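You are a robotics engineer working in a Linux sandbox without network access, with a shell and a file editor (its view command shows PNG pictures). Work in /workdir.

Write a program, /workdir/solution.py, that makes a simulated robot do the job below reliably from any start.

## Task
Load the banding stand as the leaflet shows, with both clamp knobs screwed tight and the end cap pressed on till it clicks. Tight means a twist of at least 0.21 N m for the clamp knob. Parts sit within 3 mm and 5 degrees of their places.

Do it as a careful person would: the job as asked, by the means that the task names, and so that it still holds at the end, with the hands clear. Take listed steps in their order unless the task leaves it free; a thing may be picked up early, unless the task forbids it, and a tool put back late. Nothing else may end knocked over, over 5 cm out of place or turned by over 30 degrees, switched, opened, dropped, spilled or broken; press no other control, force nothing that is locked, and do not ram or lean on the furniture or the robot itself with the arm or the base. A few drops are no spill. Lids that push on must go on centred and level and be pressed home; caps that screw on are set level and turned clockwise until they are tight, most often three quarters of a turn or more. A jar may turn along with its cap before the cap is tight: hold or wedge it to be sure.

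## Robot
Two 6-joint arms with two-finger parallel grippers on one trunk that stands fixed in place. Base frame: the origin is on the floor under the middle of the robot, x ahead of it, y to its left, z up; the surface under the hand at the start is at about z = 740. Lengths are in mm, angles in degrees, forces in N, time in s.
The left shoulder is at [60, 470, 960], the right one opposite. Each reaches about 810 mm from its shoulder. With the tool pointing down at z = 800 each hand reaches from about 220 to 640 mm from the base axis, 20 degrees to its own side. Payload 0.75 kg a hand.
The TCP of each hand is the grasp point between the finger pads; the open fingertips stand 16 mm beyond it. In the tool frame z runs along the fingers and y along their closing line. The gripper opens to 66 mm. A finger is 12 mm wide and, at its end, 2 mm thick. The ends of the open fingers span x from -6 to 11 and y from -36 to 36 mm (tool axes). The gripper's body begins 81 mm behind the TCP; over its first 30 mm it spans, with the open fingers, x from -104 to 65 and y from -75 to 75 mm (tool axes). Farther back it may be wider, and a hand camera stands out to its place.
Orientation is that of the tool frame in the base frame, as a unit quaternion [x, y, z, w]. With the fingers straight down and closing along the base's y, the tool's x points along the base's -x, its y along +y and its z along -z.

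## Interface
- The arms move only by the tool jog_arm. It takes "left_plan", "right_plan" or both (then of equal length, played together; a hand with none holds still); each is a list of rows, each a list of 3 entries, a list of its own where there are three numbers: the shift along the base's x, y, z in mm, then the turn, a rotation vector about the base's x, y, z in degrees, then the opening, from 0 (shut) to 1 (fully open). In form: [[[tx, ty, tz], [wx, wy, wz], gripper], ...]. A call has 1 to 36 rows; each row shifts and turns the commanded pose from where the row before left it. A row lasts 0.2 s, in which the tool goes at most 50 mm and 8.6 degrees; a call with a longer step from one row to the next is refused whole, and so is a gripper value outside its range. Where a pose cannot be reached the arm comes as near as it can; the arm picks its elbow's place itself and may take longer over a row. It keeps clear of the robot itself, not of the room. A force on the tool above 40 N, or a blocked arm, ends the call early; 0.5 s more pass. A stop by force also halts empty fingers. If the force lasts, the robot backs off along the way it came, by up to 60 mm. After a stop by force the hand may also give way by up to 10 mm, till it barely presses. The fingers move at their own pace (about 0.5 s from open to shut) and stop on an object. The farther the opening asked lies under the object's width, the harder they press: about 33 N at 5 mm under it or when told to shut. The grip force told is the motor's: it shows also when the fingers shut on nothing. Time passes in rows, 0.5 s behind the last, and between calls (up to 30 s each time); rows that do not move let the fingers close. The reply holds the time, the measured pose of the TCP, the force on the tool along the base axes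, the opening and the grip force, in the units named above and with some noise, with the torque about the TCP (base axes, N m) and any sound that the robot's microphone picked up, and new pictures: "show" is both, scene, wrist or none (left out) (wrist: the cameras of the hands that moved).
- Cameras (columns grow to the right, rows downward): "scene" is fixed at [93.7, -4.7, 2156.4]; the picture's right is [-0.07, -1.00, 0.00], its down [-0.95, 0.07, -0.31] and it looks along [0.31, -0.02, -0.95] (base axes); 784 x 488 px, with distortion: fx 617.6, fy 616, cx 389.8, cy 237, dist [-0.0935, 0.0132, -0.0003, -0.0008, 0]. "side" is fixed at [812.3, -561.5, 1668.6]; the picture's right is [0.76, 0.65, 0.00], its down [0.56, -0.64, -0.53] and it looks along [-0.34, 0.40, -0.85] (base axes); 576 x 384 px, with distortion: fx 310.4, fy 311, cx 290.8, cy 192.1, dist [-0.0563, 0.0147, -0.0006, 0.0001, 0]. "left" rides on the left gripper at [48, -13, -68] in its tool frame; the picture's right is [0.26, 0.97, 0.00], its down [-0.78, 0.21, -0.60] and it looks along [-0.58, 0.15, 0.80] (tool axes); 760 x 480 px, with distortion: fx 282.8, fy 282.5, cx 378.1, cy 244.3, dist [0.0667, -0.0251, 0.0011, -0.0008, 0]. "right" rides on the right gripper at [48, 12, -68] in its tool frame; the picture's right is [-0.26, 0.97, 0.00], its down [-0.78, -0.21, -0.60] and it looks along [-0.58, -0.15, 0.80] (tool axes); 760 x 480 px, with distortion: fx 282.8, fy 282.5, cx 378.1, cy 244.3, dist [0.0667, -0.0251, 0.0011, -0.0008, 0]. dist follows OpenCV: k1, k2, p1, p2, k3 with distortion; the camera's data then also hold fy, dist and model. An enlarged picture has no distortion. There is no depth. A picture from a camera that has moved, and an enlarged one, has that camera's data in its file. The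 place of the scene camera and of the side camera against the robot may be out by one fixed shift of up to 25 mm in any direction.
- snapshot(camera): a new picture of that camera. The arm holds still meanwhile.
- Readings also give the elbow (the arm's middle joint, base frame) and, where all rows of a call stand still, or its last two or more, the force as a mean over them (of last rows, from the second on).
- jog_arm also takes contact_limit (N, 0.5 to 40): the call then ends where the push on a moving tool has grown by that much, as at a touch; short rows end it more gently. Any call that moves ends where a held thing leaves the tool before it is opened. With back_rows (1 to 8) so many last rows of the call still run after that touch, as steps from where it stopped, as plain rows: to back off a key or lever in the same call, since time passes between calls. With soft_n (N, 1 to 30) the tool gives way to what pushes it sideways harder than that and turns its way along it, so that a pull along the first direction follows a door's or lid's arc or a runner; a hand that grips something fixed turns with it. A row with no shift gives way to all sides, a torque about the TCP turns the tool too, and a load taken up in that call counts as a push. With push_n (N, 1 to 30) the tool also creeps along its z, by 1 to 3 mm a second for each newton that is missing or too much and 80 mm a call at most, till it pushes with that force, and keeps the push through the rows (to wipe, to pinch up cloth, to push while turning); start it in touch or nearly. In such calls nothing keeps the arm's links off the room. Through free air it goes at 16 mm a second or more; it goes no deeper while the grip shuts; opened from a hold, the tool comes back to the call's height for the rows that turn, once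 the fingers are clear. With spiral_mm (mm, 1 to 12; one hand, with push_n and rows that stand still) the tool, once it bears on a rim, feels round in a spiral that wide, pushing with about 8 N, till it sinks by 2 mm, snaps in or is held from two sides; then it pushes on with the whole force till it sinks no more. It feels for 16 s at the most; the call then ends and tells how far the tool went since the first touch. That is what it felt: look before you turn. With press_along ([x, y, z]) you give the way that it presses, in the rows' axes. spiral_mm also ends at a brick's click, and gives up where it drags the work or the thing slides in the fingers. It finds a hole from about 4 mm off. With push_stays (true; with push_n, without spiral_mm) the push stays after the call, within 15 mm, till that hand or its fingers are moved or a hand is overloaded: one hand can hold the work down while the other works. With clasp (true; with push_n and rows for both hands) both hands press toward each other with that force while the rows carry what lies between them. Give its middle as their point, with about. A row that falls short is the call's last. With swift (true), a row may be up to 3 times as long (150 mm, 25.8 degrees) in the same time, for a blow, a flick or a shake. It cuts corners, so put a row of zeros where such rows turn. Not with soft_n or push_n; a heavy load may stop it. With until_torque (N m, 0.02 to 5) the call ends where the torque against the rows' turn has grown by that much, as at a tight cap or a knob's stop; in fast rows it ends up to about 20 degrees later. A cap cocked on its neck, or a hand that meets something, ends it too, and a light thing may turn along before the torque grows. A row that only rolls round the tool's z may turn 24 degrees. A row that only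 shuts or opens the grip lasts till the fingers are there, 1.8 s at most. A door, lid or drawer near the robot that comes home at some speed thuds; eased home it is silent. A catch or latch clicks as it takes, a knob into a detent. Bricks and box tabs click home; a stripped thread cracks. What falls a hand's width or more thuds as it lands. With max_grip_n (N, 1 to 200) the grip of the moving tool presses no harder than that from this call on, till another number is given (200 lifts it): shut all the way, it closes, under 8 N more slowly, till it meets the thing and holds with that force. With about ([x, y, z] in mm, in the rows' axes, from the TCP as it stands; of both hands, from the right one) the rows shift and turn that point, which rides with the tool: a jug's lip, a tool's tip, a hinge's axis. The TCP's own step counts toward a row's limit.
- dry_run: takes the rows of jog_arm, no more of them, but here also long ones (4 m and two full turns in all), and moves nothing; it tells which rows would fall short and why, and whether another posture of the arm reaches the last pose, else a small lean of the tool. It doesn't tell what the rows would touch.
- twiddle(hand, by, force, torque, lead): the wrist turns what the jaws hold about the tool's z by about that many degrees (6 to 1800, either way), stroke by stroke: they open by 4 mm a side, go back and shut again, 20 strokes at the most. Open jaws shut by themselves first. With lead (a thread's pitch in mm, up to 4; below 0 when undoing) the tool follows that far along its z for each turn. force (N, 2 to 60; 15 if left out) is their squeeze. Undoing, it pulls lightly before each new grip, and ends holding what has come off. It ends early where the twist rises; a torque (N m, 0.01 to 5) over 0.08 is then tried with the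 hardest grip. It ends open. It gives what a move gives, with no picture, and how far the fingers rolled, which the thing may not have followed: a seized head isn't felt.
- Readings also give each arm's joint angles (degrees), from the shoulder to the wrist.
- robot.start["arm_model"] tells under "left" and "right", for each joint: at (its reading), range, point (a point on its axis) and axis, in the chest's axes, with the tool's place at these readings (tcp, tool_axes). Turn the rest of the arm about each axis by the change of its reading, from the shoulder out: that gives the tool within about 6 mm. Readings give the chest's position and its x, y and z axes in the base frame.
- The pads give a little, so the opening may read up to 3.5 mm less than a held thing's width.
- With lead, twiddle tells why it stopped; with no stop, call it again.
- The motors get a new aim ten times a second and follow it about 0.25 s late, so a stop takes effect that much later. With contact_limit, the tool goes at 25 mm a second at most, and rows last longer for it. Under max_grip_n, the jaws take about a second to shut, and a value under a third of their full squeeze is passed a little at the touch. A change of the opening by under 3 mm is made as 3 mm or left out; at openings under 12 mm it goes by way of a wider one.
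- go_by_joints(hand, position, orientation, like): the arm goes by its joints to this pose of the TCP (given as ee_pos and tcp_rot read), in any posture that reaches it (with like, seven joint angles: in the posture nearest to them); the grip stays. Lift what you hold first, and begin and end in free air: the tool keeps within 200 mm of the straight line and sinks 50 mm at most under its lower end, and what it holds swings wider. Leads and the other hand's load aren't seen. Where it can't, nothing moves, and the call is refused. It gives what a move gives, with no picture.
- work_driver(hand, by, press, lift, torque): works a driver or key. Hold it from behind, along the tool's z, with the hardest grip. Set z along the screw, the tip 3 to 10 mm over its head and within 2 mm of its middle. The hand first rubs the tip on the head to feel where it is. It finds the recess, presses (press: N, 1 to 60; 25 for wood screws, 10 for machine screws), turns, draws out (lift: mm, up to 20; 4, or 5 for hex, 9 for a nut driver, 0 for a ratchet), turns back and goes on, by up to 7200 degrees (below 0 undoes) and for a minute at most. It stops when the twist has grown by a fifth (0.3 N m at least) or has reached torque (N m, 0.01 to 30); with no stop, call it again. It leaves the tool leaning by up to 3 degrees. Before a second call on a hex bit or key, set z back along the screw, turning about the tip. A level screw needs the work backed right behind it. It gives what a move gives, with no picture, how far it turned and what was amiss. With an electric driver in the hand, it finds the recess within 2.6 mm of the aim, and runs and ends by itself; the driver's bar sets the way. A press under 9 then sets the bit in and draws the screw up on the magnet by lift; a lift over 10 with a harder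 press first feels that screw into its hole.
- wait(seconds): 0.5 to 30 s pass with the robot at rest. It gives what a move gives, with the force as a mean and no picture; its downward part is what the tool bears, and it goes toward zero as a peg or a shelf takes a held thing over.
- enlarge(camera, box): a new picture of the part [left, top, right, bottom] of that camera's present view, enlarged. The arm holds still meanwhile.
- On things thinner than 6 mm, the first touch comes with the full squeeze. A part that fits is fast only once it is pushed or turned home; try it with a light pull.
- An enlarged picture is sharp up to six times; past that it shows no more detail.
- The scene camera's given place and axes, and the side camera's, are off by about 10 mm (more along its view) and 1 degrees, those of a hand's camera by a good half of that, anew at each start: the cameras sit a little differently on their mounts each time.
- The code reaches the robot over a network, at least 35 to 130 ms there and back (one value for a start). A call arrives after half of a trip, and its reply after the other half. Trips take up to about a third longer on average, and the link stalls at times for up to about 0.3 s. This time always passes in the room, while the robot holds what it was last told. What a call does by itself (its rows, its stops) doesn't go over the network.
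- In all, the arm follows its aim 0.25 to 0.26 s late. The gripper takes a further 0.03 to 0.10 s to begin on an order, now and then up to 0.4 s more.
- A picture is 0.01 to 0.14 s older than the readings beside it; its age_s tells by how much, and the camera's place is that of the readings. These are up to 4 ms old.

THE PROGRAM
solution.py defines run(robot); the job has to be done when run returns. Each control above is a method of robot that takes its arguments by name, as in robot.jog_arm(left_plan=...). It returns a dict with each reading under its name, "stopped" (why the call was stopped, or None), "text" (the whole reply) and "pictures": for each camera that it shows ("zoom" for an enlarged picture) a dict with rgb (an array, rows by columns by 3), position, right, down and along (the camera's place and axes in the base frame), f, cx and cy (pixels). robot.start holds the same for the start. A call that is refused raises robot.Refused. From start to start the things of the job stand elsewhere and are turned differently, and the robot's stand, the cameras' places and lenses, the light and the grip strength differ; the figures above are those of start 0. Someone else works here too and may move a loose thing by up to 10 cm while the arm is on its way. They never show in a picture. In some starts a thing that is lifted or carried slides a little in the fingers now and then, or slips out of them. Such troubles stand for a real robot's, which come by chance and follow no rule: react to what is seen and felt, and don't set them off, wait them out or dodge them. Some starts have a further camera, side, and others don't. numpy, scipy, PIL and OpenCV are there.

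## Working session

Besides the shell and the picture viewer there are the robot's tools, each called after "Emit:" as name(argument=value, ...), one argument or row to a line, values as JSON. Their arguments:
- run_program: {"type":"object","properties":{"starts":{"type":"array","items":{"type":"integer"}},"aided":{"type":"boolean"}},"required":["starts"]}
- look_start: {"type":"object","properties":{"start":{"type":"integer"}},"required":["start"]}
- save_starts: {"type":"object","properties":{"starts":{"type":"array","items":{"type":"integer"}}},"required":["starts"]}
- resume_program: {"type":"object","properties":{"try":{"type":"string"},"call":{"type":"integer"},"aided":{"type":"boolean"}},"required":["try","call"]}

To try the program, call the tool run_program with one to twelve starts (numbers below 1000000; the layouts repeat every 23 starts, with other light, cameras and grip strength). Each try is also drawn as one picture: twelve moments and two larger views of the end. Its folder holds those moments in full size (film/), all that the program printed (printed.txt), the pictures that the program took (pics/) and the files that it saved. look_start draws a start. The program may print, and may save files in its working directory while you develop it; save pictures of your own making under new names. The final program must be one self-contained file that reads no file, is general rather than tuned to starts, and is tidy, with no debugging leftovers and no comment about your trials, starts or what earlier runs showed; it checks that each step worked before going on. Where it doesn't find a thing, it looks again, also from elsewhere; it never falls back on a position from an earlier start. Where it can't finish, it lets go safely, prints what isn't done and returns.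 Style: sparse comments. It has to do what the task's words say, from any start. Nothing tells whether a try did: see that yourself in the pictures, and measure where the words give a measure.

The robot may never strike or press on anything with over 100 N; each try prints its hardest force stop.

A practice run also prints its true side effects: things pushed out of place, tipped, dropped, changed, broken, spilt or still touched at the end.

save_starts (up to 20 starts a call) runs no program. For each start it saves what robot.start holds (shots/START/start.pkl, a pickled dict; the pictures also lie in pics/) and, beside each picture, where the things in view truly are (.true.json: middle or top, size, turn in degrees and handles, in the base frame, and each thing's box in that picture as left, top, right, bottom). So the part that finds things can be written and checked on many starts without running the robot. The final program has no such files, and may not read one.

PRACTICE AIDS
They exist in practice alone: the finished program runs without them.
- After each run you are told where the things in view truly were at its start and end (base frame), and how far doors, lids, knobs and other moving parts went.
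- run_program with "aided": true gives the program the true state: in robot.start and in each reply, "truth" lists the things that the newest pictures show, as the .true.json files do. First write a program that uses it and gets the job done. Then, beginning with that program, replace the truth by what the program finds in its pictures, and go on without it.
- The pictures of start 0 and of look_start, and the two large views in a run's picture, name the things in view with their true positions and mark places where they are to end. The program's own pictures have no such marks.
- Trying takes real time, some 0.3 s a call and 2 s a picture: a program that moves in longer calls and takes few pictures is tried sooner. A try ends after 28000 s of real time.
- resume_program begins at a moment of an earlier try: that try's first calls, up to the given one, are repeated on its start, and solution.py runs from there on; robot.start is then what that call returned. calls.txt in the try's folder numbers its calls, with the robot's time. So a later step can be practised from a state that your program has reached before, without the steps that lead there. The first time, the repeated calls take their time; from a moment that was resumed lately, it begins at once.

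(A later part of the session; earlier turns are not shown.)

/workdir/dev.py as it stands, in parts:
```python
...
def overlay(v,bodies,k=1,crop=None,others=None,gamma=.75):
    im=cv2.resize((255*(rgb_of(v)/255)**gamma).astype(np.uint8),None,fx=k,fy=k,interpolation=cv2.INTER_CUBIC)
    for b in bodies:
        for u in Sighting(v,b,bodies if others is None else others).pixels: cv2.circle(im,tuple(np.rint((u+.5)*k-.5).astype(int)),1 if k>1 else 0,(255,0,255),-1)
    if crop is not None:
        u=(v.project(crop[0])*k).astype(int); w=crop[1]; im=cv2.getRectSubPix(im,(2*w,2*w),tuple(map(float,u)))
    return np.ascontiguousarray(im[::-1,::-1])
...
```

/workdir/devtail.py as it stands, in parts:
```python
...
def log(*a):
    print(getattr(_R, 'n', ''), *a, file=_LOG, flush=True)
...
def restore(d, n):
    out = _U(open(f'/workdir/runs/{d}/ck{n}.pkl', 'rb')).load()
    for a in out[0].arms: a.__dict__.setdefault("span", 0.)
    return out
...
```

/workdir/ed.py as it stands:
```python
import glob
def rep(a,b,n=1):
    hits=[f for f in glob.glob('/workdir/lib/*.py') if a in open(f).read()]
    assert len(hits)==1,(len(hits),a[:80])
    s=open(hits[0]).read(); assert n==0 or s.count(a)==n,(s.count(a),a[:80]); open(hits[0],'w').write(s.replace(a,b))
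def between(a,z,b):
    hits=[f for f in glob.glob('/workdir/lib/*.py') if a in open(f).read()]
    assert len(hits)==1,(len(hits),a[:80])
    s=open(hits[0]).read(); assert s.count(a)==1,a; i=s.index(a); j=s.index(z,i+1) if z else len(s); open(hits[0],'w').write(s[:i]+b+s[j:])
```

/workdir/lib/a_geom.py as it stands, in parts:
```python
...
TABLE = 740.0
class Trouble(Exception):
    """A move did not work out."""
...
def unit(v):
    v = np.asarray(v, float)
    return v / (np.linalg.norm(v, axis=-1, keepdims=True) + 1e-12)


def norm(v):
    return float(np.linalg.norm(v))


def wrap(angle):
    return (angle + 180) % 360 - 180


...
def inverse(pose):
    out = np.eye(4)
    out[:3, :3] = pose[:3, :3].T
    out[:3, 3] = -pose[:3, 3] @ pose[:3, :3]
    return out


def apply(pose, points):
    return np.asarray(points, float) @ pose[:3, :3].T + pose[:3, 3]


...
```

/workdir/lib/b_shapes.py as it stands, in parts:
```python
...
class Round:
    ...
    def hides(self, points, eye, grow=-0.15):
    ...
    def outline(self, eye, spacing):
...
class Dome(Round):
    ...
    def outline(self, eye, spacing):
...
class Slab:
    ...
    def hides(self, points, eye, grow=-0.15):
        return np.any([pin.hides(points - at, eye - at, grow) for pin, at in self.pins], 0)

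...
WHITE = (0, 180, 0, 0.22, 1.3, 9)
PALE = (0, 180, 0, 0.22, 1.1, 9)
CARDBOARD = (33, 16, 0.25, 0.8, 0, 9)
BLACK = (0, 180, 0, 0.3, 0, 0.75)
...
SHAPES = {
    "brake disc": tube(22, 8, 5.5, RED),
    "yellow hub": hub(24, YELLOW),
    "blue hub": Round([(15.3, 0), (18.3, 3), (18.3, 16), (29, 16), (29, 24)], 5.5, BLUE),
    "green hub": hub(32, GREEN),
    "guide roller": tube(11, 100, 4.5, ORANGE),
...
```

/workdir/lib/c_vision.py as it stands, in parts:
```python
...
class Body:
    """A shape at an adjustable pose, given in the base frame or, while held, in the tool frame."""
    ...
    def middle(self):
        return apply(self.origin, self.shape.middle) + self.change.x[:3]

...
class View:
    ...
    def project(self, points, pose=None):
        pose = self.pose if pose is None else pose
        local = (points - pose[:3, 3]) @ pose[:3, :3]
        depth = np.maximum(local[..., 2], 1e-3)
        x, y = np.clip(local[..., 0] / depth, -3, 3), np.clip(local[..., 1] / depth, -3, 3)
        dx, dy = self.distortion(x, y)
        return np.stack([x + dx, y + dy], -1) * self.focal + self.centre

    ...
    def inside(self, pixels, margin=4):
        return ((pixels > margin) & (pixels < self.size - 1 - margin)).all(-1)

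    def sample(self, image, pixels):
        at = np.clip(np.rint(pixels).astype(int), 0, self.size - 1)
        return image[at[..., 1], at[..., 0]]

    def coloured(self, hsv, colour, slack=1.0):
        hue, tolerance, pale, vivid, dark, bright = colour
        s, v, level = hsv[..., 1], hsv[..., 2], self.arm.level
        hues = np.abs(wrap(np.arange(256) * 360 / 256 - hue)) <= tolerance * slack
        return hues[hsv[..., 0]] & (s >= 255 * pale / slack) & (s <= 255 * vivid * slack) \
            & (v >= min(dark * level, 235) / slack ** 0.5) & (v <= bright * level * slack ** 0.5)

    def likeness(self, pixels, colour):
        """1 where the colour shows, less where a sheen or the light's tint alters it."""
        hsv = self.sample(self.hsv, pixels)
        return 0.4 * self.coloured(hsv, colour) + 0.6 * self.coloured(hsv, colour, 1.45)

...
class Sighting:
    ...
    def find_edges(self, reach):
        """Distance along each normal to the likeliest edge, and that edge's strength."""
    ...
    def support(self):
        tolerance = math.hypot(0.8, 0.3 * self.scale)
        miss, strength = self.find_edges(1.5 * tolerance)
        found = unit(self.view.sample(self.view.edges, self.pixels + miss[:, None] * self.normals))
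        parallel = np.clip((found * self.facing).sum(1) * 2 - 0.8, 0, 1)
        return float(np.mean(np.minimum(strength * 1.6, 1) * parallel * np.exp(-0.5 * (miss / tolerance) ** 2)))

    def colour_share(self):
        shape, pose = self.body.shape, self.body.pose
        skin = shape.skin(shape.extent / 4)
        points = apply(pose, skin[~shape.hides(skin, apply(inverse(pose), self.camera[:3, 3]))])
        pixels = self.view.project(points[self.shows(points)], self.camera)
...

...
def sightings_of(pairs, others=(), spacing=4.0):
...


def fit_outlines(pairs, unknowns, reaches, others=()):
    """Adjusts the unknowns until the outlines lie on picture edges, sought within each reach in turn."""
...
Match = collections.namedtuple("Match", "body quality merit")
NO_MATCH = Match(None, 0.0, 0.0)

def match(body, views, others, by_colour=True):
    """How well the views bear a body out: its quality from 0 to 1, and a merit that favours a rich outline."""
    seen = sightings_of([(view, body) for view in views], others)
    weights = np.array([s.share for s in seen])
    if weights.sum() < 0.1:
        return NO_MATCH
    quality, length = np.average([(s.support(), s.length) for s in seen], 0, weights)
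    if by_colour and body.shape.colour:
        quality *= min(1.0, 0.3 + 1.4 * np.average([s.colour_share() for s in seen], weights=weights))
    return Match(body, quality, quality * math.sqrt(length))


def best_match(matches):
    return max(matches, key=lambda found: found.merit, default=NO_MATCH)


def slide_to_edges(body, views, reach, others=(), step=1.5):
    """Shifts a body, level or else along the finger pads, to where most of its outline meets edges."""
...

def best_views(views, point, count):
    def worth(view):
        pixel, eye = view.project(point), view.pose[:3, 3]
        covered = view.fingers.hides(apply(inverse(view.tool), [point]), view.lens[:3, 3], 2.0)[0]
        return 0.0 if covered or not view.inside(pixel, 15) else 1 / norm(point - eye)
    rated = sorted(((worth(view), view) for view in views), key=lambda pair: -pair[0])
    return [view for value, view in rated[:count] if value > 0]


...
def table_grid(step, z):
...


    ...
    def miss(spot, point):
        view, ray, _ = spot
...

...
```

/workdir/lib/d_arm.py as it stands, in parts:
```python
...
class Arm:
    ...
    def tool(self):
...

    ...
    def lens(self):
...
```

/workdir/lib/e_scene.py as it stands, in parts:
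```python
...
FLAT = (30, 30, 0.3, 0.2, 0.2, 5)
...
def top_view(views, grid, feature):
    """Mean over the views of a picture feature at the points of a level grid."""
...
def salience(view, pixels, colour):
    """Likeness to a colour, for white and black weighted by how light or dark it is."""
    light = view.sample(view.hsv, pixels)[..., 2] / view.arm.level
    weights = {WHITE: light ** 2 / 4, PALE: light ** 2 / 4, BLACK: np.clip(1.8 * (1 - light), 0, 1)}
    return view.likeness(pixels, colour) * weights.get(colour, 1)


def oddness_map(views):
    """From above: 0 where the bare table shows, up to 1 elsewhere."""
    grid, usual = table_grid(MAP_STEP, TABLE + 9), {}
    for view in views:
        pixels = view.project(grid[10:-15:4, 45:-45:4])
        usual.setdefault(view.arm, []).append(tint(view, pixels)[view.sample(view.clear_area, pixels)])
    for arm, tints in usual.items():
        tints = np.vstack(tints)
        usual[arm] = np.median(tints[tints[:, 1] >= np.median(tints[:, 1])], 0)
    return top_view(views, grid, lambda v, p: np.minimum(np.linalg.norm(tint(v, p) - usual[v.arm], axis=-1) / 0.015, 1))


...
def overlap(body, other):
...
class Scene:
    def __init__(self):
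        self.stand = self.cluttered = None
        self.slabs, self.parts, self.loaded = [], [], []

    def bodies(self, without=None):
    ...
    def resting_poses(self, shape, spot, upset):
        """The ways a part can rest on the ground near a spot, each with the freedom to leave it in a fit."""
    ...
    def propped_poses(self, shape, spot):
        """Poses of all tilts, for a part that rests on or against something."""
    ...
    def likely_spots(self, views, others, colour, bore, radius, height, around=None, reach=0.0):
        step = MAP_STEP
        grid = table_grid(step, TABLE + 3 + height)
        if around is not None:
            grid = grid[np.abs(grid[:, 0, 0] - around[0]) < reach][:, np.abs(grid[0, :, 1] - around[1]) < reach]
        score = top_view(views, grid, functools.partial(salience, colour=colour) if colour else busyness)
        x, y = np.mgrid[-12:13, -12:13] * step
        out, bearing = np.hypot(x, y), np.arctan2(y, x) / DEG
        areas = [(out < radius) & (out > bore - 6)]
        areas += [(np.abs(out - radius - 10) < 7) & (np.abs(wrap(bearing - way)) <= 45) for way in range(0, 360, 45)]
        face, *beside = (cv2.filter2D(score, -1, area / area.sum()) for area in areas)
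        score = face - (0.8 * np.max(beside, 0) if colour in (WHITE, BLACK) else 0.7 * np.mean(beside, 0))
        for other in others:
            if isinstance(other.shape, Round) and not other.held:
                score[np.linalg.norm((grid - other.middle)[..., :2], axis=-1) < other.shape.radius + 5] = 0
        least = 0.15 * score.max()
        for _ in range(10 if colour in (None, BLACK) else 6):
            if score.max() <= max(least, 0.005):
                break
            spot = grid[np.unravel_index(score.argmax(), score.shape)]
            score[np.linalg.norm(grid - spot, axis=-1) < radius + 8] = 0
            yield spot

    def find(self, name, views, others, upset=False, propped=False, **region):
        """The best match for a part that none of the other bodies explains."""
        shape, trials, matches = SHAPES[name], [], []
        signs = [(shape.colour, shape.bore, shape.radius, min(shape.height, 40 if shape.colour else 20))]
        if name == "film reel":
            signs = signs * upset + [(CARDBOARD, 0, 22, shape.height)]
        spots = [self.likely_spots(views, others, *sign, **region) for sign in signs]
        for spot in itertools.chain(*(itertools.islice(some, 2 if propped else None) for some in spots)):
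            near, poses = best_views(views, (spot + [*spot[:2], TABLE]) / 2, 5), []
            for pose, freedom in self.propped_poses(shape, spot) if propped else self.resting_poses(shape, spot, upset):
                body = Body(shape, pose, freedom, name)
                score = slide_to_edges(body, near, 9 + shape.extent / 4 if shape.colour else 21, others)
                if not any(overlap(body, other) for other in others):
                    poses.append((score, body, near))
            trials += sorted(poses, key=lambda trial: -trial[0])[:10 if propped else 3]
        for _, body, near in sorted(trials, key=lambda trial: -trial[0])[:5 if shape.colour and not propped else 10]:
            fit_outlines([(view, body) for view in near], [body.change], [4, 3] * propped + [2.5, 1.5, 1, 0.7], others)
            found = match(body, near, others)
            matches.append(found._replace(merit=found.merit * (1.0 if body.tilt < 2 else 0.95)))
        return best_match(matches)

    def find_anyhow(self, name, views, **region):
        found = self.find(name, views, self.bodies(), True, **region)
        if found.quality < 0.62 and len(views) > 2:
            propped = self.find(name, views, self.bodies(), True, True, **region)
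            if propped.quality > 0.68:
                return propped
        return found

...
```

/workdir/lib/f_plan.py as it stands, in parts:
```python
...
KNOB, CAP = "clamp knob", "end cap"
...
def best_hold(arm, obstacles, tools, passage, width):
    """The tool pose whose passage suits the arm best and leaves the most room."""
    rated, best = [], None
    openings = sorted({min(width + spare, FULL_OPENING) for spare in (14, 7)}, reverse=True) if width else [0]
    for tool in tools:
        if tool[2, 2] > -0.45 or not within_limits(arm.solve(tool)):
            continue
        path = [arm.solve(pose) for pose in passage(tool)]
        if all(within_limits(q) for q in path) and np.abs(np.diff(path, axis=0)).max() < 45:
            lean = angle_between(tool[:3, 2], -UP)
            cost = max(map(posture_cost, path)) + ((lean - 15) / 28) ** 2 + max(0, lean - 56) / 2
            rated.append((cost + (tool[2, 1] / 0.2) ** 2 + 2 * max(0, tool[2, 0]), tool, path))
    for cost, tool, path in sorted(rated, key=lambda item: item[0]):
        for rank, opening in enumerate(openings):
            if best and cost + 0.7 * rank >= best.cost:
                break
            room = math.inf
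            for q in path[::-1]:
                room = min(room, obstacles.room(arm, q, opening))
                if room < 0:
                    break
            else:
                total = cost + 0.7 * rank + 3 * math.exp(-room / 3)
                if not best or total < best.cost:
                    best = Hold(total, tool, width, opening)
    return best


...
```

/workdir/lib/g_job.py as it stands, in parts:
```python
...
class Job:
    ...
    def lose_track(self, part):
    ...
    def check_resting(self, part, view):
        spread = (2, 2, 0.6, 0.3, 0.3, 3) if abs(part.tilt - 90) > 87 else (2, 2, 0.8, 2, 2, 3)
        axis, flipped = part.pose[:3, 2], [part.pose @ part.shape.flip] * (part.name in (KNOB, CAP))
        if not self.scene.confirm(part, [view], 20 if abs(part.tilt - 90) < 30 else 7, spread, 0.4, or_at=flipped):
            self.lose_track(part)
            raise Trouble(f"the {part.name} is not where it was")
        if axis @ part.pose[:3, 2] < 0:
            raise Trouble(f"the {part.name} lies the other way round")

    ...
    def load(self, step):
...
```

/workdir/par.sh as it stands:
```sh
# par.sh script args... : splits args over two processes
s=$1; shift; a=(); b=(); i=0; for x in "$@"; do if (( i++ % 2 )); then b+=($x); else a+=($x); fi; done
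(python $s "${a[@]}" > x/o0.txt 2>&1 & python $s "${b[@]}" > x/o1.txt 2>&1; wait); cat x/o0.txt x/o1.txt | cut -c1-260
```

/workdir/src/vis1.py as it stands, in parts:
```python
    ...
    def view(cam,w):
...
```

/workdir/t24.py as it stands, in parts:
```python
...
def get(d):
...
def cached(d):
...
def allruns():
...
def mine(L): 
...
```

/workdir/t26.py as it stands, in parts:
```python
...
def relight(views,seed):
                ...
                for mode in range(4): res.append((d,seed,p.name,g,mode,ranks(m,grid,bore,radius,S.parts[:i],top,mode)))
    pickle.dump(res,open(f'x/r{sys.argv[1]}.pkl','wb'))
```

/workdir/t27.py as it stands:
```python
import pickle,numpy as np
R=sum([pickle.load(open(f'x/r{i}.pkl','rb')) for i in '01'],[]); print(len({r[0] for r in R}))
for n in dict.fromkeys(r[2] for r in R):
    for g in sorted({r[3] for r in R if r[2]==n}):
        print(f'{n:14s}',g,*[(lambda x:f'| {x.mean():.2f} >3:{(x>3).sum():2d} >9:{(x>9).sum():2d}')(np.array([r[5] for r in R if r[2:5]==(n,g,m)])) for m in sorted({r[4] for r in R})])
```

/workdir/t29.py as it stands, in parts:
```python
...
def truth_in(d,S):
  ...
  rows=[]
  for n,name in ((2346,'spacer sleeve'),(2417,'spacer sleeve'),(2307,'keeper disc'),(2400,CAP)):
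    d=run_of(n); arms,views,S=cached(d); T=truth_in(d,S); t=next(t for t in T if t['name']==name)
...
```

View /workdir/v/a.png

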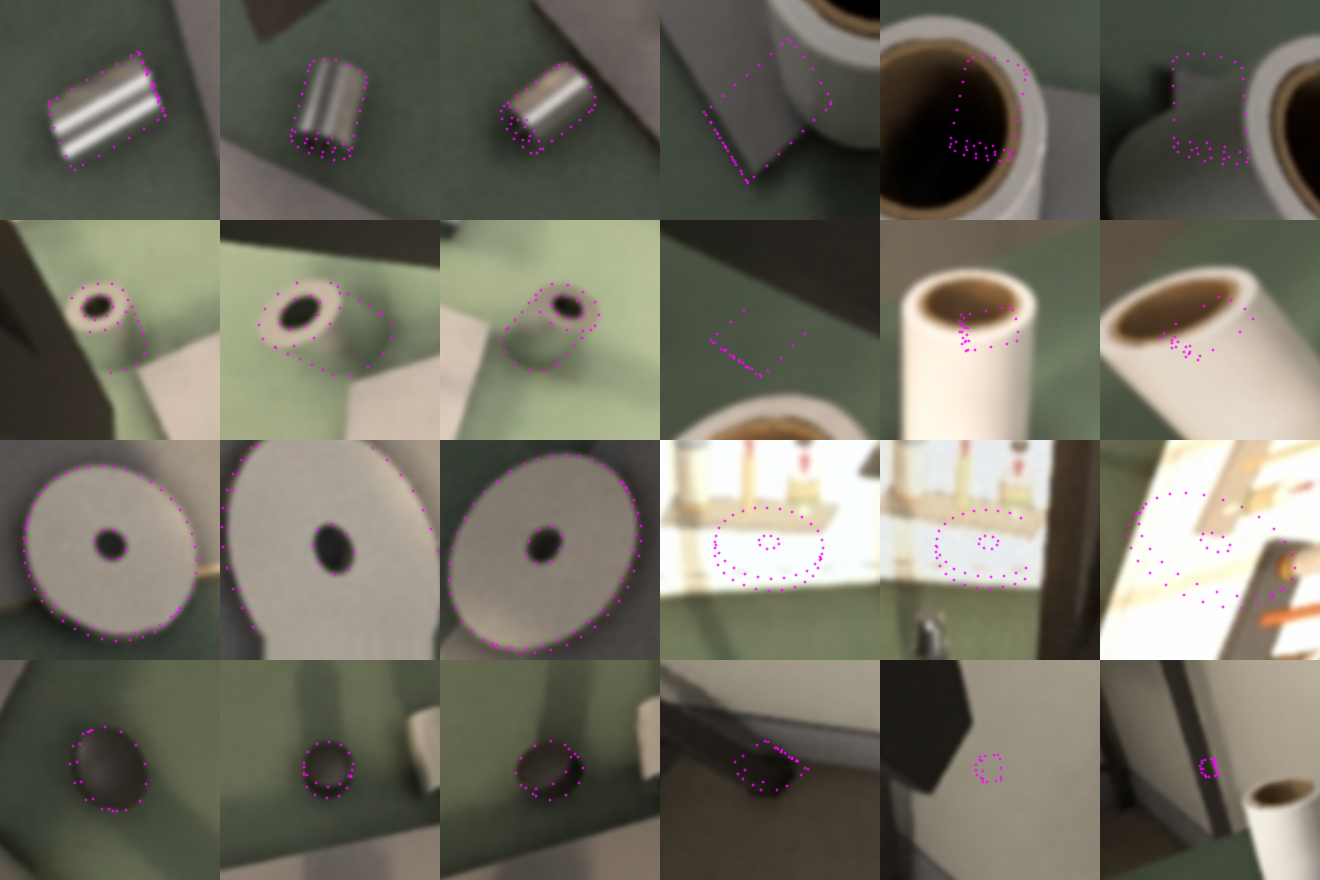

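```bash
cd /workdir && cat > t30.py <<'EOF'
from t29 import *
from t26 import relight,out,ang
def col(v,hsv,colour,slack):
    hue,tol,pale,vivid,dark,bright=colour
    return v.coloured(hsv,(hue,tol*slack,pale/slack,vivid*slack,dark/slack,bright*slack))
def like(colour,p=0): 
    def f(v,px):
        h=v.sample(v.hsv,px); return (.4*col(v,h,colour,1)+.6*col(v,h,colour,1.45))*((h[...,2]/v.arm.level).clip(.3)/(2 if colour==WHITE else .5))**p
    return f
def parts(m,bore,radius):
    F=lambda k:cv2.filter2D(m,-1,k/k.sum()); halo=np.abs(out-radius-10)<7
    return F((out<radius)&(out>bore-6)),np.sort([F(halo&(abs(wrap(ang-a))<=45)) for a in range(0,360,45)],0)
def rank(score,grid,radius,others,top):
    score=score.copy()
    for o in others: score[np.linalg.norm((grid-o.middle)[...,:2],axis=-1)<o.shape.radius+5]=0
    for k in range(40):
        if score.max()<=.002: break
        s=grid[np.unravel_index(score.argmax(),score.shape)]
        if any(np.abs((s-t)[:2]).max()<11+radius/4 for t in top): return k
        score[np.linalg.norm(grid-s,axis=-1)<radius+8]=0
    return 40
res=[]
for d in mine(allruns()):
    arms,views,S=cached(d)
    T=[(t['name'],t['centre']) for t in truth_in(d,S)] if d[:3]!='028' else [(p.name,p.middle) for p in S.parts]
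    for seed in range(3):
        relight(views,seed and seed*1000+int(d.split('start')[1]))
        for name in ('keeper disc',KNOB,CAP):
            sh=SHAPES[name]; c=sh.colour; sg=1 if c==WHITE else -1; grid=table_grid(4,TABLE+3+sh.height); P=lambda f:parts(top_view(views,grid,f),sh.bore,sh.radius)
            others=[p for p in S.parts if list(SHAPES).index(p.name)<list(SHAPES).index(name)]
            lf,_=P(like(c)); gf,gb=P(lambda v,px:sg*np.log(v.sample(v.hsv,px)[...,2]/v.arm.level+.05)); pf,pb=P(like(c,2*sg))
            for top in [t for n,t in T if n==name]:
              for m,agg in enumerate((lambda b:b.mean(0),lambda b:b[4:].mean(0),lambda b:b[5],lambda b:b[-1])):
                for g,sc in enumerate((lf*(gf-agg(gb)),lf*(gf-agg(gb)+.15),(pf-.8*agg(pb))/(pf+agg(pb)+.3),(pf-.8*agg(pb))/(pf+.5))):
                    res.append((d,seed,name+' *'[seed>0],g,m,rank(sc,grid,sh.radius,others,[top])))
    pickle.dump(res,open(f'x/r{sys.argv[1]}.pkl','wb'))
EOF
sed -i 's/>3:{(x>3).sum():2d} >9:{(x>9).sum():2d}/>9:{(x>9).sum():2d} >29:{(x>29).sum():2d}/' t27.py; time bash par.sh t30.py 0 1; python t27.py
```

```text
41
keeper disc    0 | 0.22 >9: 0 >29: 0 | 0.05 >9: 0 >29: 0 | 0.12 >9: 0 >29: 0 | 0.00 >9: 0 >29: 0
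keeper disc    1 | 0.20 >9: 0 >29: 0 | 0.05 >9: 0 >29: 0 | 0.12 >9: 0 >29: 0 | 0.00 >9: 0 >29: 0
keeper disc    2 | 0.07 >9: 0 >29: 0 | 0.00 >9: 0 >29: 0 | 0.07 >9: 0 >29: 0 | 0.02 >9: 0 >29: 0
keeper disc    3 | 0.07 >9: 0 >29: 0 | 0.00 >9: 0 >29: 0 | 0.07 >9: 0 >29: 0 | 0.00 >9: 0 >29: 0
clamp knob     0 | 1.28 >9: 2 >29: 1 | 1.13 >9: 2 >29: 1 | 1.16 >9: 2 >29: 1 | 1.15 >9: 1 >29: 1
clamp knob     1 | 1.40 >9: 3 >29: 1 | 1.22 >9: 2 >29: 1 | 1.24 >9: 2 >29: 1 | 1.18 >9: 2 >29: 1
clamp knob     2 | 0.78 >9: 0 >29: 0 | 0.85 >9: 0 >29: 0 | 0.83 >9: 0 >29: 0 | 0.88 >9: 0 >29: 0
clamp knob     3 | 0.67 >9: 0 >29: 0 | 0.67 >9: 0 >29: 0 | 0.67 >9: 0 >29: 0 | 0.68 >9: 0 >29: 0
end cap        0 | 0.68 >9: 1 >29: 0 | 0.80 >9: 1 >29: 0 | 0.85 >9: 2 >29: 0 | 0.88 >9: 1 >29: 0
end cap        1 | 0.68 >9: 1 >29: 0 | 0.66 >9: 1 >29: 0 | 0.76 >9: 2 >29: 0 | 0.78 >9: 1 >29: 0
end cap        2 | 1.17 >9: 2 >29: 0 | 1.37 >9: 2 >29: 0 | 2.49 >9: 3 >29: 1 | 1.39 >9: 2 >29: 0
end cap        3 | 1.22 >9: 2 >29: 0 | 0.98 >9: 1 >29: 0 | 1.05 >9: 2 >29: 0 | 1.07 >9: 2 >29: 0
keeper disc*   0 | 1.78 >9: 3 >29: 2 | 1.38 >9: 3 >29: 2 | 1.90 >9: 4 >29: 2 | 1.26 >9: 3 >29: 2
keeper disc*   1 | 1.63 >9: 3 >29: 2 | 1.29 >9: 2 >29: 2 | 1.68 >9: 3 >29: 2 | 1.20 >9: 3 >29: 1
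keeper disc*   2 | 1.40 >9: 3 >29: 2 | 1.22 >9: 3 >29: 2 | 1.62 >9: 4 >29: 2 | 1.11 >9: 2 >29: 2
keeper disc*   3 | 1.51 >9: 5 >29: 2 | 1.29 >9: 2 >29: 2 | 1.71 >9: 5 >29: 2 | 1.15 >9: 2 >29: 2
clamp knob*    0 | 1.45 >9: 4 >29: 3 | 1.23 >9: 3 >29: 2 | 1.23 >9: 3 >29: 2 | 1.21 >9: 3 >29: 2
clamp knob*    1 | 1.54 >9: 4 >29: 4 | 1.29 >9: 3 >29: 3 | 1.34 >9: 4 >29: 3 | 1.30 >9: 3 >29: 3
clamp knob*    2 | 1.03 >9: 1 >29: 1 | 0.91 >9: 1 >29: 0 | 0.93 >9: 1 >29: 0 | 0.96 >9: 1 >29: 0
clamp knob*    3 | 0.95 >9: 3 >29: 0 | 0.77 >9: 0 >29: 0 | 0.80 >9: 1 >29: 0 | 0.79 >9: 0 >29: 0
end cap*       0 | 1.33 >9: 3 >29: 1 | 0.88 >9: 3 >29: 0 | 1.09 >9: 3 >29: 0 | 0.91 >9: 3 >29: 0
end cap*       1 | 1.60 >9: 4 >29: 2 | 1.29 >9: 3 >29: 1 | 1.32 >9: 3 >29: 1 | 1.26 >9: 3 >29: 1
end cap*       2 | 1.41 >9: 4 >29: 1 | 1.40 >9: 4 >29: 1 | 1.40 >9: 4 >29: 0 | 1.45 >9: 5 >29: 1
end cap*       3 | 1.89 >9: 4 >29: 2 | 1.34 >9: 3 >29: 1 | 1.40 >9: 3 >29: 1 | 1.23 >9: 3 >29: 1
real	3m10.987s
user	6m0.110s
sys	0m2.955s
```

```bash
cd /workdir && cat > x/e94.py <<'EOF'
from ed import *
rep('''            & (v >= min(dark * level, 235) / slack ** 0.5) & (v <= bright * level * slack ** 0.5)''','''            & (v >= min(dark * level, 235) / slack) & (v <= bright * level * slack)''')
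rep('''less where a sheen or the light's tint alters it''','''less where sheen, shade or tinted light alters it''')
between('''    light = view.sample(view.hsv, pixels)[..., 2] / view.arm.level''','''def oddness_map''','''    light = np.maximum(view.sample(view.hsv, pixels)[..., 2] / view.arm.level, 0.3)
    weight = {WHITE: light / 2, PALE: light / 2, BLACK: 0.5 / light}.get(colour, 1)
    return view.likeness(pixels, colour) * weight ** 2


''')
rep('''        score = face - (0.8 * np.max(beside, 0) if colour in (WHITE, BLACK) else 0.7 * np.mean(beside, 0))
''','''        score = (face - (0.8 if colour else 0.55) * np.sort(beside, 0)[4:].mean(0)) / (face + 0.5)
''')
rep('''        least = 0.15 * score.max()
        for _ in range(10 if colour in (None, BLACK) else 6):
            if score.max() <= max(least, 0.005):
                break
''','''        least = max(0.1 * score.max(), 0.005)
        while score.max() > least:
''')
between('''    def find(self, name, views, others''','''    def find_anyhow''','''    def match_at(self, name, spots, views, others, upset, propped):
        shape, trials, matches = SHAPES[name], [], []
        for spot in spots:
            near, poses = best_views(views, (spot + [*spot[:2], TABLE]) / 2, 5, others), []
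            for pose, freedom in self.propped_poses(shape, spot) if propped else self.resting_poses(shape, spot, upset):
                body = Body(shape, pose, freedom, name)
                score = slide_to_edges(body, near, 9 + shape.extent / 4 if shape.colour else 21, others)
                if not any(overlap(body, other) for other in others):
                    poses.append((score, body))
            trials += sorted(poses, key=lambda trial: -trial[0])[:10 if propped else 3]
        for _, body in sorted(trials, key=lambda trial: -trial[0])[:5 if shape.colour and not propped else 10]:
            near = best_views(views, body.middle, 5, others)
            fit_outlines([(view, body) for view in near], [body.change], [4, 3] * propped + [2.5, 1.5, 1, 0.7], others)
            found = match(body, near, others, evidence=min(len(views) / 3, 1.8))
            matches.append(found._replace(merit=found.merit * (1.0 if body.tilt < 2 else 0.95)))
        return best_match(matches)

    def find(self, name, views, others, upset=False, propped=False, **region):
        """The best match for a part that none of the other bodies explains."""
        shape, best = SHAPES[name], NO_MATCH
        signs = [(shape.colour, shape.bore, shape.radius, min(shape.height, 40 if shape.colour else 20))]
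        if name == "film reel":
            signs = signs * upset + [(CARDBOARD, 0, 22, shape.height)]
        sources = [self.likely_spots(views, others, *sign, **region) for sign in signs]
        for count in [2] if propped else [6] * 5:
            spots = [spot for source in sources for spot in itertools.islice(source, count)]
            best = best_match([best, self.match_at(name, spots, views, others, upset, propped)])
            if best.quality > 0.65:
                break
        return best

''')
between('''def match(body, views, others, by_colour=True):''','''def best_match''','''def match(body, views, others, by_colour=True, evidence=0.1):
    """How well the views bear a body out: its quality from 0 to 1, and a merit that favours a rich outline."""
    seen = sightings_of([(view, body) for view in views], others)
    weights = np.array([s.share for s in seen])
    if weights.sum() < 0.1:
        return NO_MATCH
    quality, length = np.average([(s.support(), s.length) for s in seen], 0, weights)
    quality *= min(1.0, weights.sum() / evidence)
    if by_colour and body.shape.colour:
        quality *= min(1.0, 0.3 + 1.4 * np.average([s.colour_share() for s in seen], weights=weights))
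    return Match(body, quality, quality * math.sqrt(length))


''')
between('''def best_views(views, point, count):''','''    rated = sorted(((worth(view)''','''def best_views(views, point, count, others=()):
    screens = [(other.shape, inverse(other.pose)) for other in others
               if isinstance(other.shape, Round) and not other.held and norm(other.middle - point) < 200]

    def worth(view):
        pixel, eye = view.project(point), view.pose[:3, 3]
        covered = view.fingers.hides(apply(inverse(view.tool), [point]), view.lens[:3, 3], 2.0)[0] \\
            or any(shape.hides(apply(local, [point]), apply(local, eye), -3.0)[0] for shape, local in screens)
        return 0.0 if covered or not view.inside(pixel, 15) else 1 / norm(point - eye)
''')
rep('''        self.slabs, self.parts, self.loaded = [], [], []
''','''        self.slabs, self.parts, self.loaded, self.failed_grasps = [], [], [], []
''')
rep('''            rated.append((cost + (tool[2, 1] / 0.2) ** 2''','''            cost += 3 * sum(norm((tool - failed)[:3, 3]) < 20 and abs(tool[:3, 1] @ failed[:3, 1]) > 0.88
                            for failed in obstacles.scene.failed_grasps)
            rated.append((cost + (tool[2, 1] / 0.2) ** 2''')
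rep('''        self.lose_track(part)
        raise Trouble(f"the fingers missed''','''        self.scene.failed_grasps.append(tool)
        self.lose_track(part)
        raise Trouble(f"the fingers missed''')
EOF
PYTHONPATH=. python x/e94.py; sed -i 's/^    for a in out\[0\].arms: a.__dict__.setdefault("span", 0.)/&\n    out[0].scene.__dict__.setdefault("failed_grasps", [])/' devtail.py;  time bash par.sh t2.py 0 1
```

```text
0 [] sleeve 0.51
2 [] 
5 [] 
7 []  BAD board 1/-179
10 ['spacer sleeve'] 
4 [] 
23 []  BAD board 1/-179
26 []  BAD board 1/-180
29 [] 
32 ['spacer sleeve'] 
24 []  BAD board 1/180
31 ['spacer sleeve']  BAD board 1/180
46 [] sleeve 0.52
12 [] 
14 [] 
2307 [] knob 0.55 BAD board 0/-179
2326 [] 
2346 ['spacer sleeve']  BAD board 1/-179
2392 [] sleeve 0.53 BAD board 1/-179
2400 [] sleeve 0.51 BAD board 1/180
2417 [] 
1 []  BAD board 1/180
3 [] 
6 [] 
8 [] sleeve 0.52 BAD board 1/180 BAD spacer sleeve 2/-1
11 [] 
9 ['spacer sleeve'] 
25 [] 
28 [] 
30 [] 
33 ['spacer sleeve']  BAD paper roll 2/-1
27 [] 
34 [] roll 0.55 BAD board 7/-0 BAD stand 2/1 BAD brake disc 7/0 BAD blue hub 6/0 BAD green hub 5/-0 BAD guide roller 9/0 BAD film reel 9/0 BAD clamp knob 8/0
48 [] 
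13 [] 
2306 [] 
2313 []  BAD board 0/-180
2337 [] sleeve 0.58 BAD board 1/179 BAD guide roller 3/0 BAD film reel 3/-0
2372 [] 
2397 [] 
2404 []  BAD paper roll 3/-1
real	9m34.865s
user	17m18.909s
sys	0m5.002s
```

```bash
cd /workdir && cat > t31.py <<'EOF'
from t29 import *
res=[]
for d in mine([d for d in allruns() if d[:3]!='028']):
    arms,views,S=cached(d); T=truth_in(d,S); name='spacer sleeve'; t=next(t for t in T if t['name']==name)
    S.parts=[p for p in S.parts if p.name!=name]; f=S.find(name,views,S.bodies(),True); S.parts.append(f.body)
    out=[d[9:],f'true {f.quality:.2f} off {norm((f.body.middle-t["centre"])[:2]):.0f} tilt {f.body.tilt:.0f} | false']
    for n in (name,KNOB,CAP,'keeper disc'):
        t0=time.time(); g=S.find(n,views,S.bodies(),True); out.append(f'{n.split()[-1]} {g.quality:.2f}'+(f'{g.body.middle.round()}{g.body.tilt:.0f}' if g.quality>.42 else '')); res.append(time.time()-t0)
    print(*out,flush=True)
print('time',np.reshape(res,(-1,4)).mean(0))
EOF
time bash par.sh t31.py 0 1
```

```text
0 true 0.51 off 1 tilt 87 | false sleeve 0.41 knob 0.32 cap 0.32 disc 0.18
2 true 0.61 off 1 tilt 0 | false sleeve 0.34 knob 0.27 cap 0.43[586. 447. 757.]90 disc 0.22
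5 true 0.66 off 1 tilt 0 | false sleeve 0.39 knob 0.34 cap 0.37 disc 0.21
7 true 0.66 off 1 tilt 0 | false sleeve 0.42[700. 129. 751.]92 knob 0.32 cap 0.40 disc 0.19
10 true 0.42 off 3 tilt 89 | false sleeve 0.40 knob 0.36 cap 0.39 disc 0.20
4 true 0.71 off 2 tilt 0 | false sleeve 0.39 knob 0.27 cap 0.20 disc 0.22
23 true 0.63 off 0 tilt 88 | false sleeve 0.39 knob 0.26 cap 0.34 disc 0.20
26 true 0.68 off 1 tilt 0 | false sleeve 0.38 knob 0.28 cap 0.40 disc 0.21
29 true 0.73 off 1 tilt 0 | false sleeve 0.48[656. 263. 759.]90 knob 0.28 cap 0.33 disc 0.22
32 true 0.48 off 2 tilt 0 | false sleeve 0.38 knob 0.33 cap 0.42 disc 0.36
24 true 0.62 off 1 tilt 0 | false sleeve 0.43[713. 173. 751.]87 knob 0.42 cap 0.39 disc 0.20
31 true 0.47 off 2 tilt 87 | false sleeve 0.31 knob 0.27 cap 0.39 disc 0.19
46 true 0.52 off 0 tilt 88 | false sleeve 0.37 knob 0.29 cap 0.29 disc 0.22
2306 true 0.74 off 1 tilt 0 | false sleeve 0.35 knob 0.30 cap 0.44[618. 692. 749.]90 disc 0.20
2313 true 0.77 off 1 tilt 0 | false sleeve 0.44[707. 167. 751.]92 knob 0.39 cap 0.40 disc 0.19
2337 true 0.58 off 0 tilt 0 | false sleeve 0.43[ 713. -155.  752.]88 knob 0.23 cap 0.33 disc 0.22
2372 true 0.69 off 1 tilt 0 | false sleeve 0.39 knob 0.36 cap 0.41 disc 0.24
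2397 true 0.77 off 1 tilt 0 | false sleeve 0.43[725. 141. 751.]91 knob 0.37 cap 0.31 disc 0.22
2404 true 0.74 off 1 tilt 0 | false sleeve 0.44[ 486. -307.  751.]88 knob 0.29 cap 0.32 disc 0.12
time [7.09 7.71 7.32 2.05]
1 true 0.75 off 1 tilt 0 | false sleeve 0.38 knob 0.39 cap 0.40 disc 0.18
3 true 0.70 off 1 tilt 0 | false sleeve 0.42 knob 0.27 cap 0.33 disc 0.18
6 true 0.75 off 1 tilt 0 | false sleeve 0.27 knob 0.26 cap 0.35 disc 0.20
8 true 0.52 off 2 tilt 89 | false sleeve 0.40 knob 0.28 cap 0.37 disc 0.21
11 true 0.73 off 1 tilt 0 | false sleeve 0.34 knob 0.29 cap 0.48[ 638. -487.  748.]136 disc 0.16
9 true 0.49 off 1 tilt 0 | false sleeve 0.38 knob 0.30 cap 0.34 disc 0.18
25 true 0.60 off 1 tilt 0 | false sleeve 0.42 knob 0.34 cap 0.30 disc 0.19
28 true 0.66 off 1 tilt 0 | false sleeve 0.38 knob 0.32 cap 0.32 disc 0.18
30 true 0.64 off 1 tilt 0 | false sleeve 0.44[519. 363. 750.]88 knob 0.26 cap 0.52[491. 361. 757.]92 disc 0.20
33 true 0.46 off 1 tilt 88 | false sleeve 0.37 knob 0.32 cap 0.35 disc 0.19
27 true 0.66 off 1 tilt 0 | false sleeve 0.38 knob 0.28 cap 0.34 disc 0.21
34 true 0.67 off 1 tilt 0 | false sleeve 0.34 knob 0.34 cap 0.46[680. 305. 746.]136 disc 0.18
48 true 0.60 off 1 tilt 0 | false sleeve 0.37 knob 0.27 cap 0.44[589. 448. 757.]91 disc 0.24
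2307 true 0.61 off 1 tilt 0 | false sleeve 0.41 knob 0.38 cap 0.39 disc 0.22
2326 true 0.66 off 1 tilt 0 | false sleeve 0.40 knob 0.27 cap 0.43[ 662. -260.  746.]128 disc 0.24
2346 true 0.47 off 1 tilt 88 | false sleeve 0.43[691. 159. 751.]93 knob 0.36 cap 0.37 disc 0.18
2392 true 0.53 off 0 tilt 88 | false sleeve 0.34 knob 0.30 cap 0.43[ 589. -105.  763.]85 disc 0.24
2400 true 0.51 off 2 tilt 89 | false sleeve 0.40 knob 0.29 cap 0.24 disc 0.22
2417 true 0.63 off 1 tilt 0 | false sleeve 0.43[615. 504. 751.]90 knob 0.35 cap 0.40 disc 0.17
time [6.84 7.77 7.23 2.04]
real	9m28.913s
user	18m33.589s
sys	0m2.988s
```

```bash
cd /workdir && cat > t32.py <<'EOF'
from t29 import *
for d in mine([d for d in allruns() if d[:3]!='028']):
    arms,views,S=cached(d); name='spacer sleeve'; out=[]
    S.parts=[p for p in S.parts if p.name!=name]; f=S.find(name,views,S.bodies(),True); S.parts.append(f.body); out.append((name,1,f.body.pose))
    out+=[(p.name,1,p.pose) for p in S.parts if p.name!=name]
    for n in (name,CAP): out.append((n,0,S.find(n,views,S.bodies(),True).body.pose))
    rec=[]
    for n,ok,pose in out:
        b=Body(SHAPES[n],pose,FLAT,n); others=[o for o in S.bodies() if norm(o.middle-b.middle)>1]; near=best_views(views,b.middle,5,others); per=[]
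        for s in sightings_of([(v,b) for v in near],others):
            tol=math.hypot(0.8,0.3*s.scale); miss,st=s.find_edges(1.5*tol); fo=unit(s.view.sample(s.view.edges,s.pixels+miss[:,None]*s.normals))
            sup=np.minimum(st*1.6,1)*np.clip((fo*s.facing).sum(1)*2-.8,0,1)*np.exp(-.5*(miss/tol)**2)
            per.append((s.share,s.pixels-s.view.project(b.middle),s.normals,sup))
        ims=[overlay(v,[b],2,(b.middle,55),others,gamma=1) for v in near[:3]]
        rec.append((d,n,ok,b.tilt,match(b,near,others,evidence=1.8).quality,per,np.hstack(ims+[0*ims[0]]*(3-len(ims)))))
    pickle.dump(rec,open(f'sv/{d}.tf','wb'))
EOF
time bash par.sh t32.py 0 1; python - <<'EOF'
import glob,pickle,numpy as np,cv2
R=sum([pickle.load(open(f,'rb')) for f in glob.glob('sv/*.tf')],[])
def top(n,ok,k): return sorted([r for r in R if r[1:3]==(n,ok)],key=lambda r:r[4]*(1 if ok else -1))[:k]
L=top('spacer sleeve',1,12)+top('spacer sleeve',0,16)+top('end cap',0,8)
ims=[cv2.putText(r[6].copy(),f'{r[0][9:]} {r[4]:.2f}',(2,12),0,.4,(255,255,0)) for r in L]
cv2.imwrite('v/a.png',np.vstack([np.hstack(ims[i:i+4]) for i in range(0,36,4)])[...,::-1])
EOF
```

```text
real	6m26.491s
user	12m27.969s
sys	0m3.057s
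```

View /workdir/v/a.png

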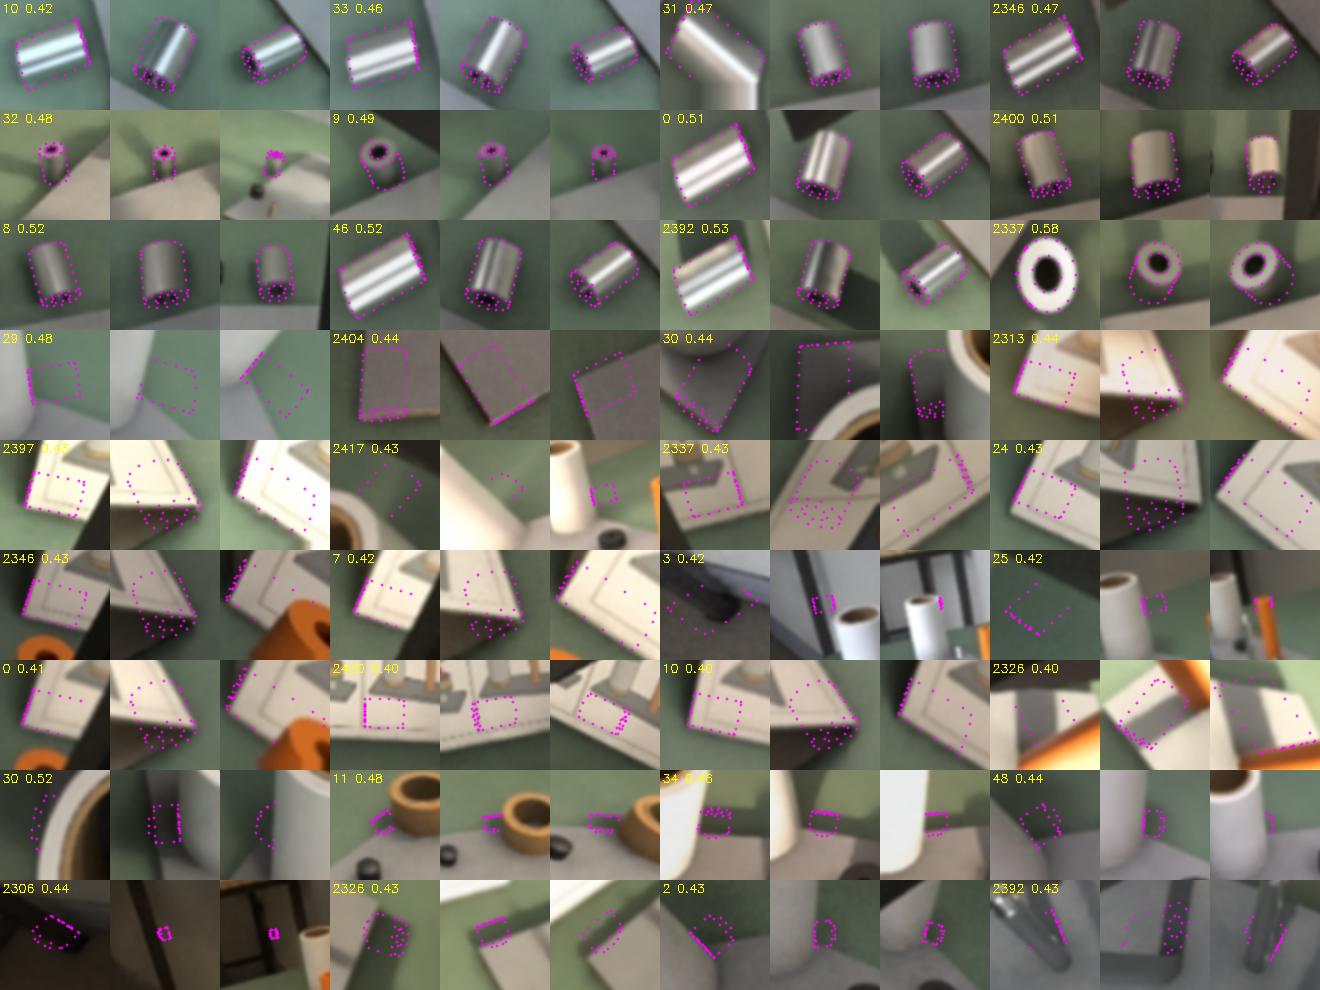

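```bash
cd /workdir && cat > t33.py <<'EOF'
import glob,pickle,numpy as np
np.set_printoptions(precision=2,suppress=True,linewidth=200)
R=sum([pickle.load(open(f,'rb')) for f in glob.glob('sv/*.tf')],[])
def q(per,sig,pv,ps):
    v=[];W=[]
    for share,px,n,sup in per:
        w=1/np.exp(-((px[:,None]-px)**2).sum(-1)/(2*sig**2)).sum(1) if sig else np.ones(len(px))
        if ps!=1:
            a=np.arctan2(*px.T); K=np.maximum(np.cos(a[:,None]-np.arange(8)*np.pi/4),0)**4*w[:,None]; t=K.sum(0); s=np.average((sup@K/(t+1e-9))**ps,weights=t)**(1/ps)
        else: s=np.average(sup,weights=w)
        v.append(s); W.append(share)
    return np.average(np.array(v)**pv,weights=W)**(1/pv)*min(1,sum(W)/1.8)
for a in ((0,1,1),(1.5,1,1),(2.5,1,1),(4,1,1),(7,1,1),(0,.3,1),(2.5,.3,1),(4,.3,1),(4,1,.5),(4,.3,.5),(4,.3,.25),(0,.3,.5)):
    Q=np.array([q(r[5],*a) for r in R]); sel=lambda f:np.sort(Q[[f(r) for r in R]])
    print(a,'sleeve T',sel(lambda r:r[1][0]=='s' and r[2])[[0,1,2,5]],'F',sel(lambda r:r[1][0]=='s' and not r[2])[[-1,-2,-3,-19]],'| other T',sel(lambda r:r[1][0]!='s' and r[2])[[0,1,2,10,200]],'cap F',sel(lambda r:r[1][0]=='e' and not r[2])[[-1,-2,-3,-19]])
EOF
python t33.py
```

```text
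(0, 1, 1) sleeve T [0.66 0.66 0.66 0.66] F [0.48 0.44 0.44 0.39] | other T [0.66 0.66 0.66 0.66 0.93] cap F [0.52 0.48 0.46 0.39]
(1.5, 1, 1) sleeve T [0.7 0.7 0.7 0.7] F [0.42 0.42 0.4  0.33] | other T [0.7  0.7  0.7  0.7  0.93] cap F [0.45 0.43 0.42 0.33]
(2.5, 1, 1) sleeve T [0.71 0.71 0.71 0.71] F [0.44 0.41 0.41 0.33] | other T [0.71 0.71 0.71 0.71 0.93] cap F [0.46 0.42 0.42 0.35]
(4, 1, 1) sleeve T [0.7 0.7 0.7 0.7] F [0.43 0.42 0.4  0.33] | other T [0.7  0.7  0.7  0.7  0.93] cap F [0.48 0.44 0.43 0.36]
(7, 1, 1) sleeve T [0.68 0.68 0.68 0.68] F [0.42 0.4  0.39 0.33] | other T [0.68 0.68 0.68 0.68 0.93] cap F [0.5  0.46 0.45 0.38]
(0, 0.3, 1) sleeve T [0.66 0.66 0.66 0.66] F [0.46 0.44 0.42 0.36] | other T [0.66 0.66 0.66 0.66 0.93] cap F [0.47 0.45 0.44 0.34]
(2.5, 0.3, 1) sleeve T [0.71 0.71 0.71 0.71] F [0.44 0.41 0.39 0.3 ] | other T [0.71 0.71 0.71 0.71 0.93] cap F [0.42 0.41 0.41 0.33]
(4, 0.3, 1) sleeve T [0.7 0.7 0.7 0.7] F [0.43 0.41 0.39 0.31] | other T [0.7  0.7  0.7  0.7  0.93] cap F [0.43 0.42 0.41 0.34]
(4, 1, 0.5) sleeve T [0.69 0.69 0.69 0.69] F [0.4  0.39 0.36 0.25] | other T [0.69 0.69 0.69 0.69 0.93] cap F [0.46 0.42 0.39 0.32]
(4, 0.3, 0.5) sleeve T [0.69 0.69 0.69 0.69] F [0.39 0.37 0.34 0.23] | other T [0.69 0.69 0.69 0.69 0.93] cap F [0.4  0.39 0.39 0.29]
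(4, 0.3, 0.25) sleeve T [0.68 0.68 0.68 0.68] F [0.38 0.35 0.32 0.18] | other T [0.68 0.68 0.68 0.68 0.93] cap F [0.38 0.38 0.38 0.26]
(0, 0.3, 0.5) sleeve T [0.65 0.65 0.65 0.65] F [0.38 0.36 0.36 0.29] | other T [0.65 0.65 0.65 0.65 0.93] cap F [0.43 0.43 0.42 0.3 ]
```

```bash
cd /workdir && sed -i 's/\[f(r) for r in R\]/[bool(f(r)) for r in R]/; s/^for a in .*/for a in ((0,1,1),(2,1,1),(4,1,1),(2,.3,1),(2,1,.5),(2,.5,.5),(2,.3,.5),(2,1,.25),(2,.3,.25)):/' t33.py && python t33.py
```

```text
(0, 1, 1) sleeve T [0.42 0.46 0.47 0.49] F [0.48 0.44 0.44 0.39] | other T [0.55 0.55 0.55 0.66 0.83] cap F [0.52 0.48 0.46 0.39]
(2, 1, 1) sleeve T [0.39 0.45 0.46 0.5 ] F [0.44 0.42 0.4  0.33] | other T [0.57 0.58 0.6  0.67 0.84] cap F [0.46 0.42 0.42 0.33]
(4, 1, 1) sleeve T [0.39 0.45 0.46 0.51] F [0.43 0.42 0.4  0.33] | other T [0.56 0.58 0.58 0.67 0.84] cap F [0.48 0.44 0.43 0.36]
(2, 0.3, 1) sleeve T [0.38 0.45 0.46 0.5 ] F [0.43 0.41 0.39 0.3 ] | other T [0.47 0.58 0.59 0.67 0.84] cap F [0.42 0.41 0.41 0.32]
(2, 1, 0.5) sleeve T [0.35 0.43 0.44 0.48] F [0.41 0.37 0.35 0.25] | other T [0.55 0.56 0.57 0.66 0.84] cap F [0.44 0.4  0.4  0.31]
(2, 0.5, 0.5) sleeve T [0.35 0.43 0.44 0.48] F [0.4  0.36 0.35 0.24] | other T [0.47 0.56 0.56 0.65 0.84] cap F [0.4  0.39 0.39 0.29]
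(2, 0.3, 0.5) sleeve T [0.35 0.43 0.44 0.48] F [0.4  0.35 0.35 0.24] | other T [0.44 0.56 0.56 0.65 0.84] cap F [0.39 0.39 0.38 0.29]
(2, 1, 0.25) sleeve T [0.33 0.42 0.43 0.47] F [0.39 0.35 0.33 0.2 ] | other T [0.54 0.55 0.55 0.66 0.84] cap F [0.43 0.39 0.39 0.29]
(2, 0.3, 0.25) sleeve T [0.33 0.42 0.43 0.46] F [0.39 0.34 0.31 0.18] | other T [0.41 0.53 0.55 0.63 0.84] cap F [0.38 0.37 0.37 0.26]
```

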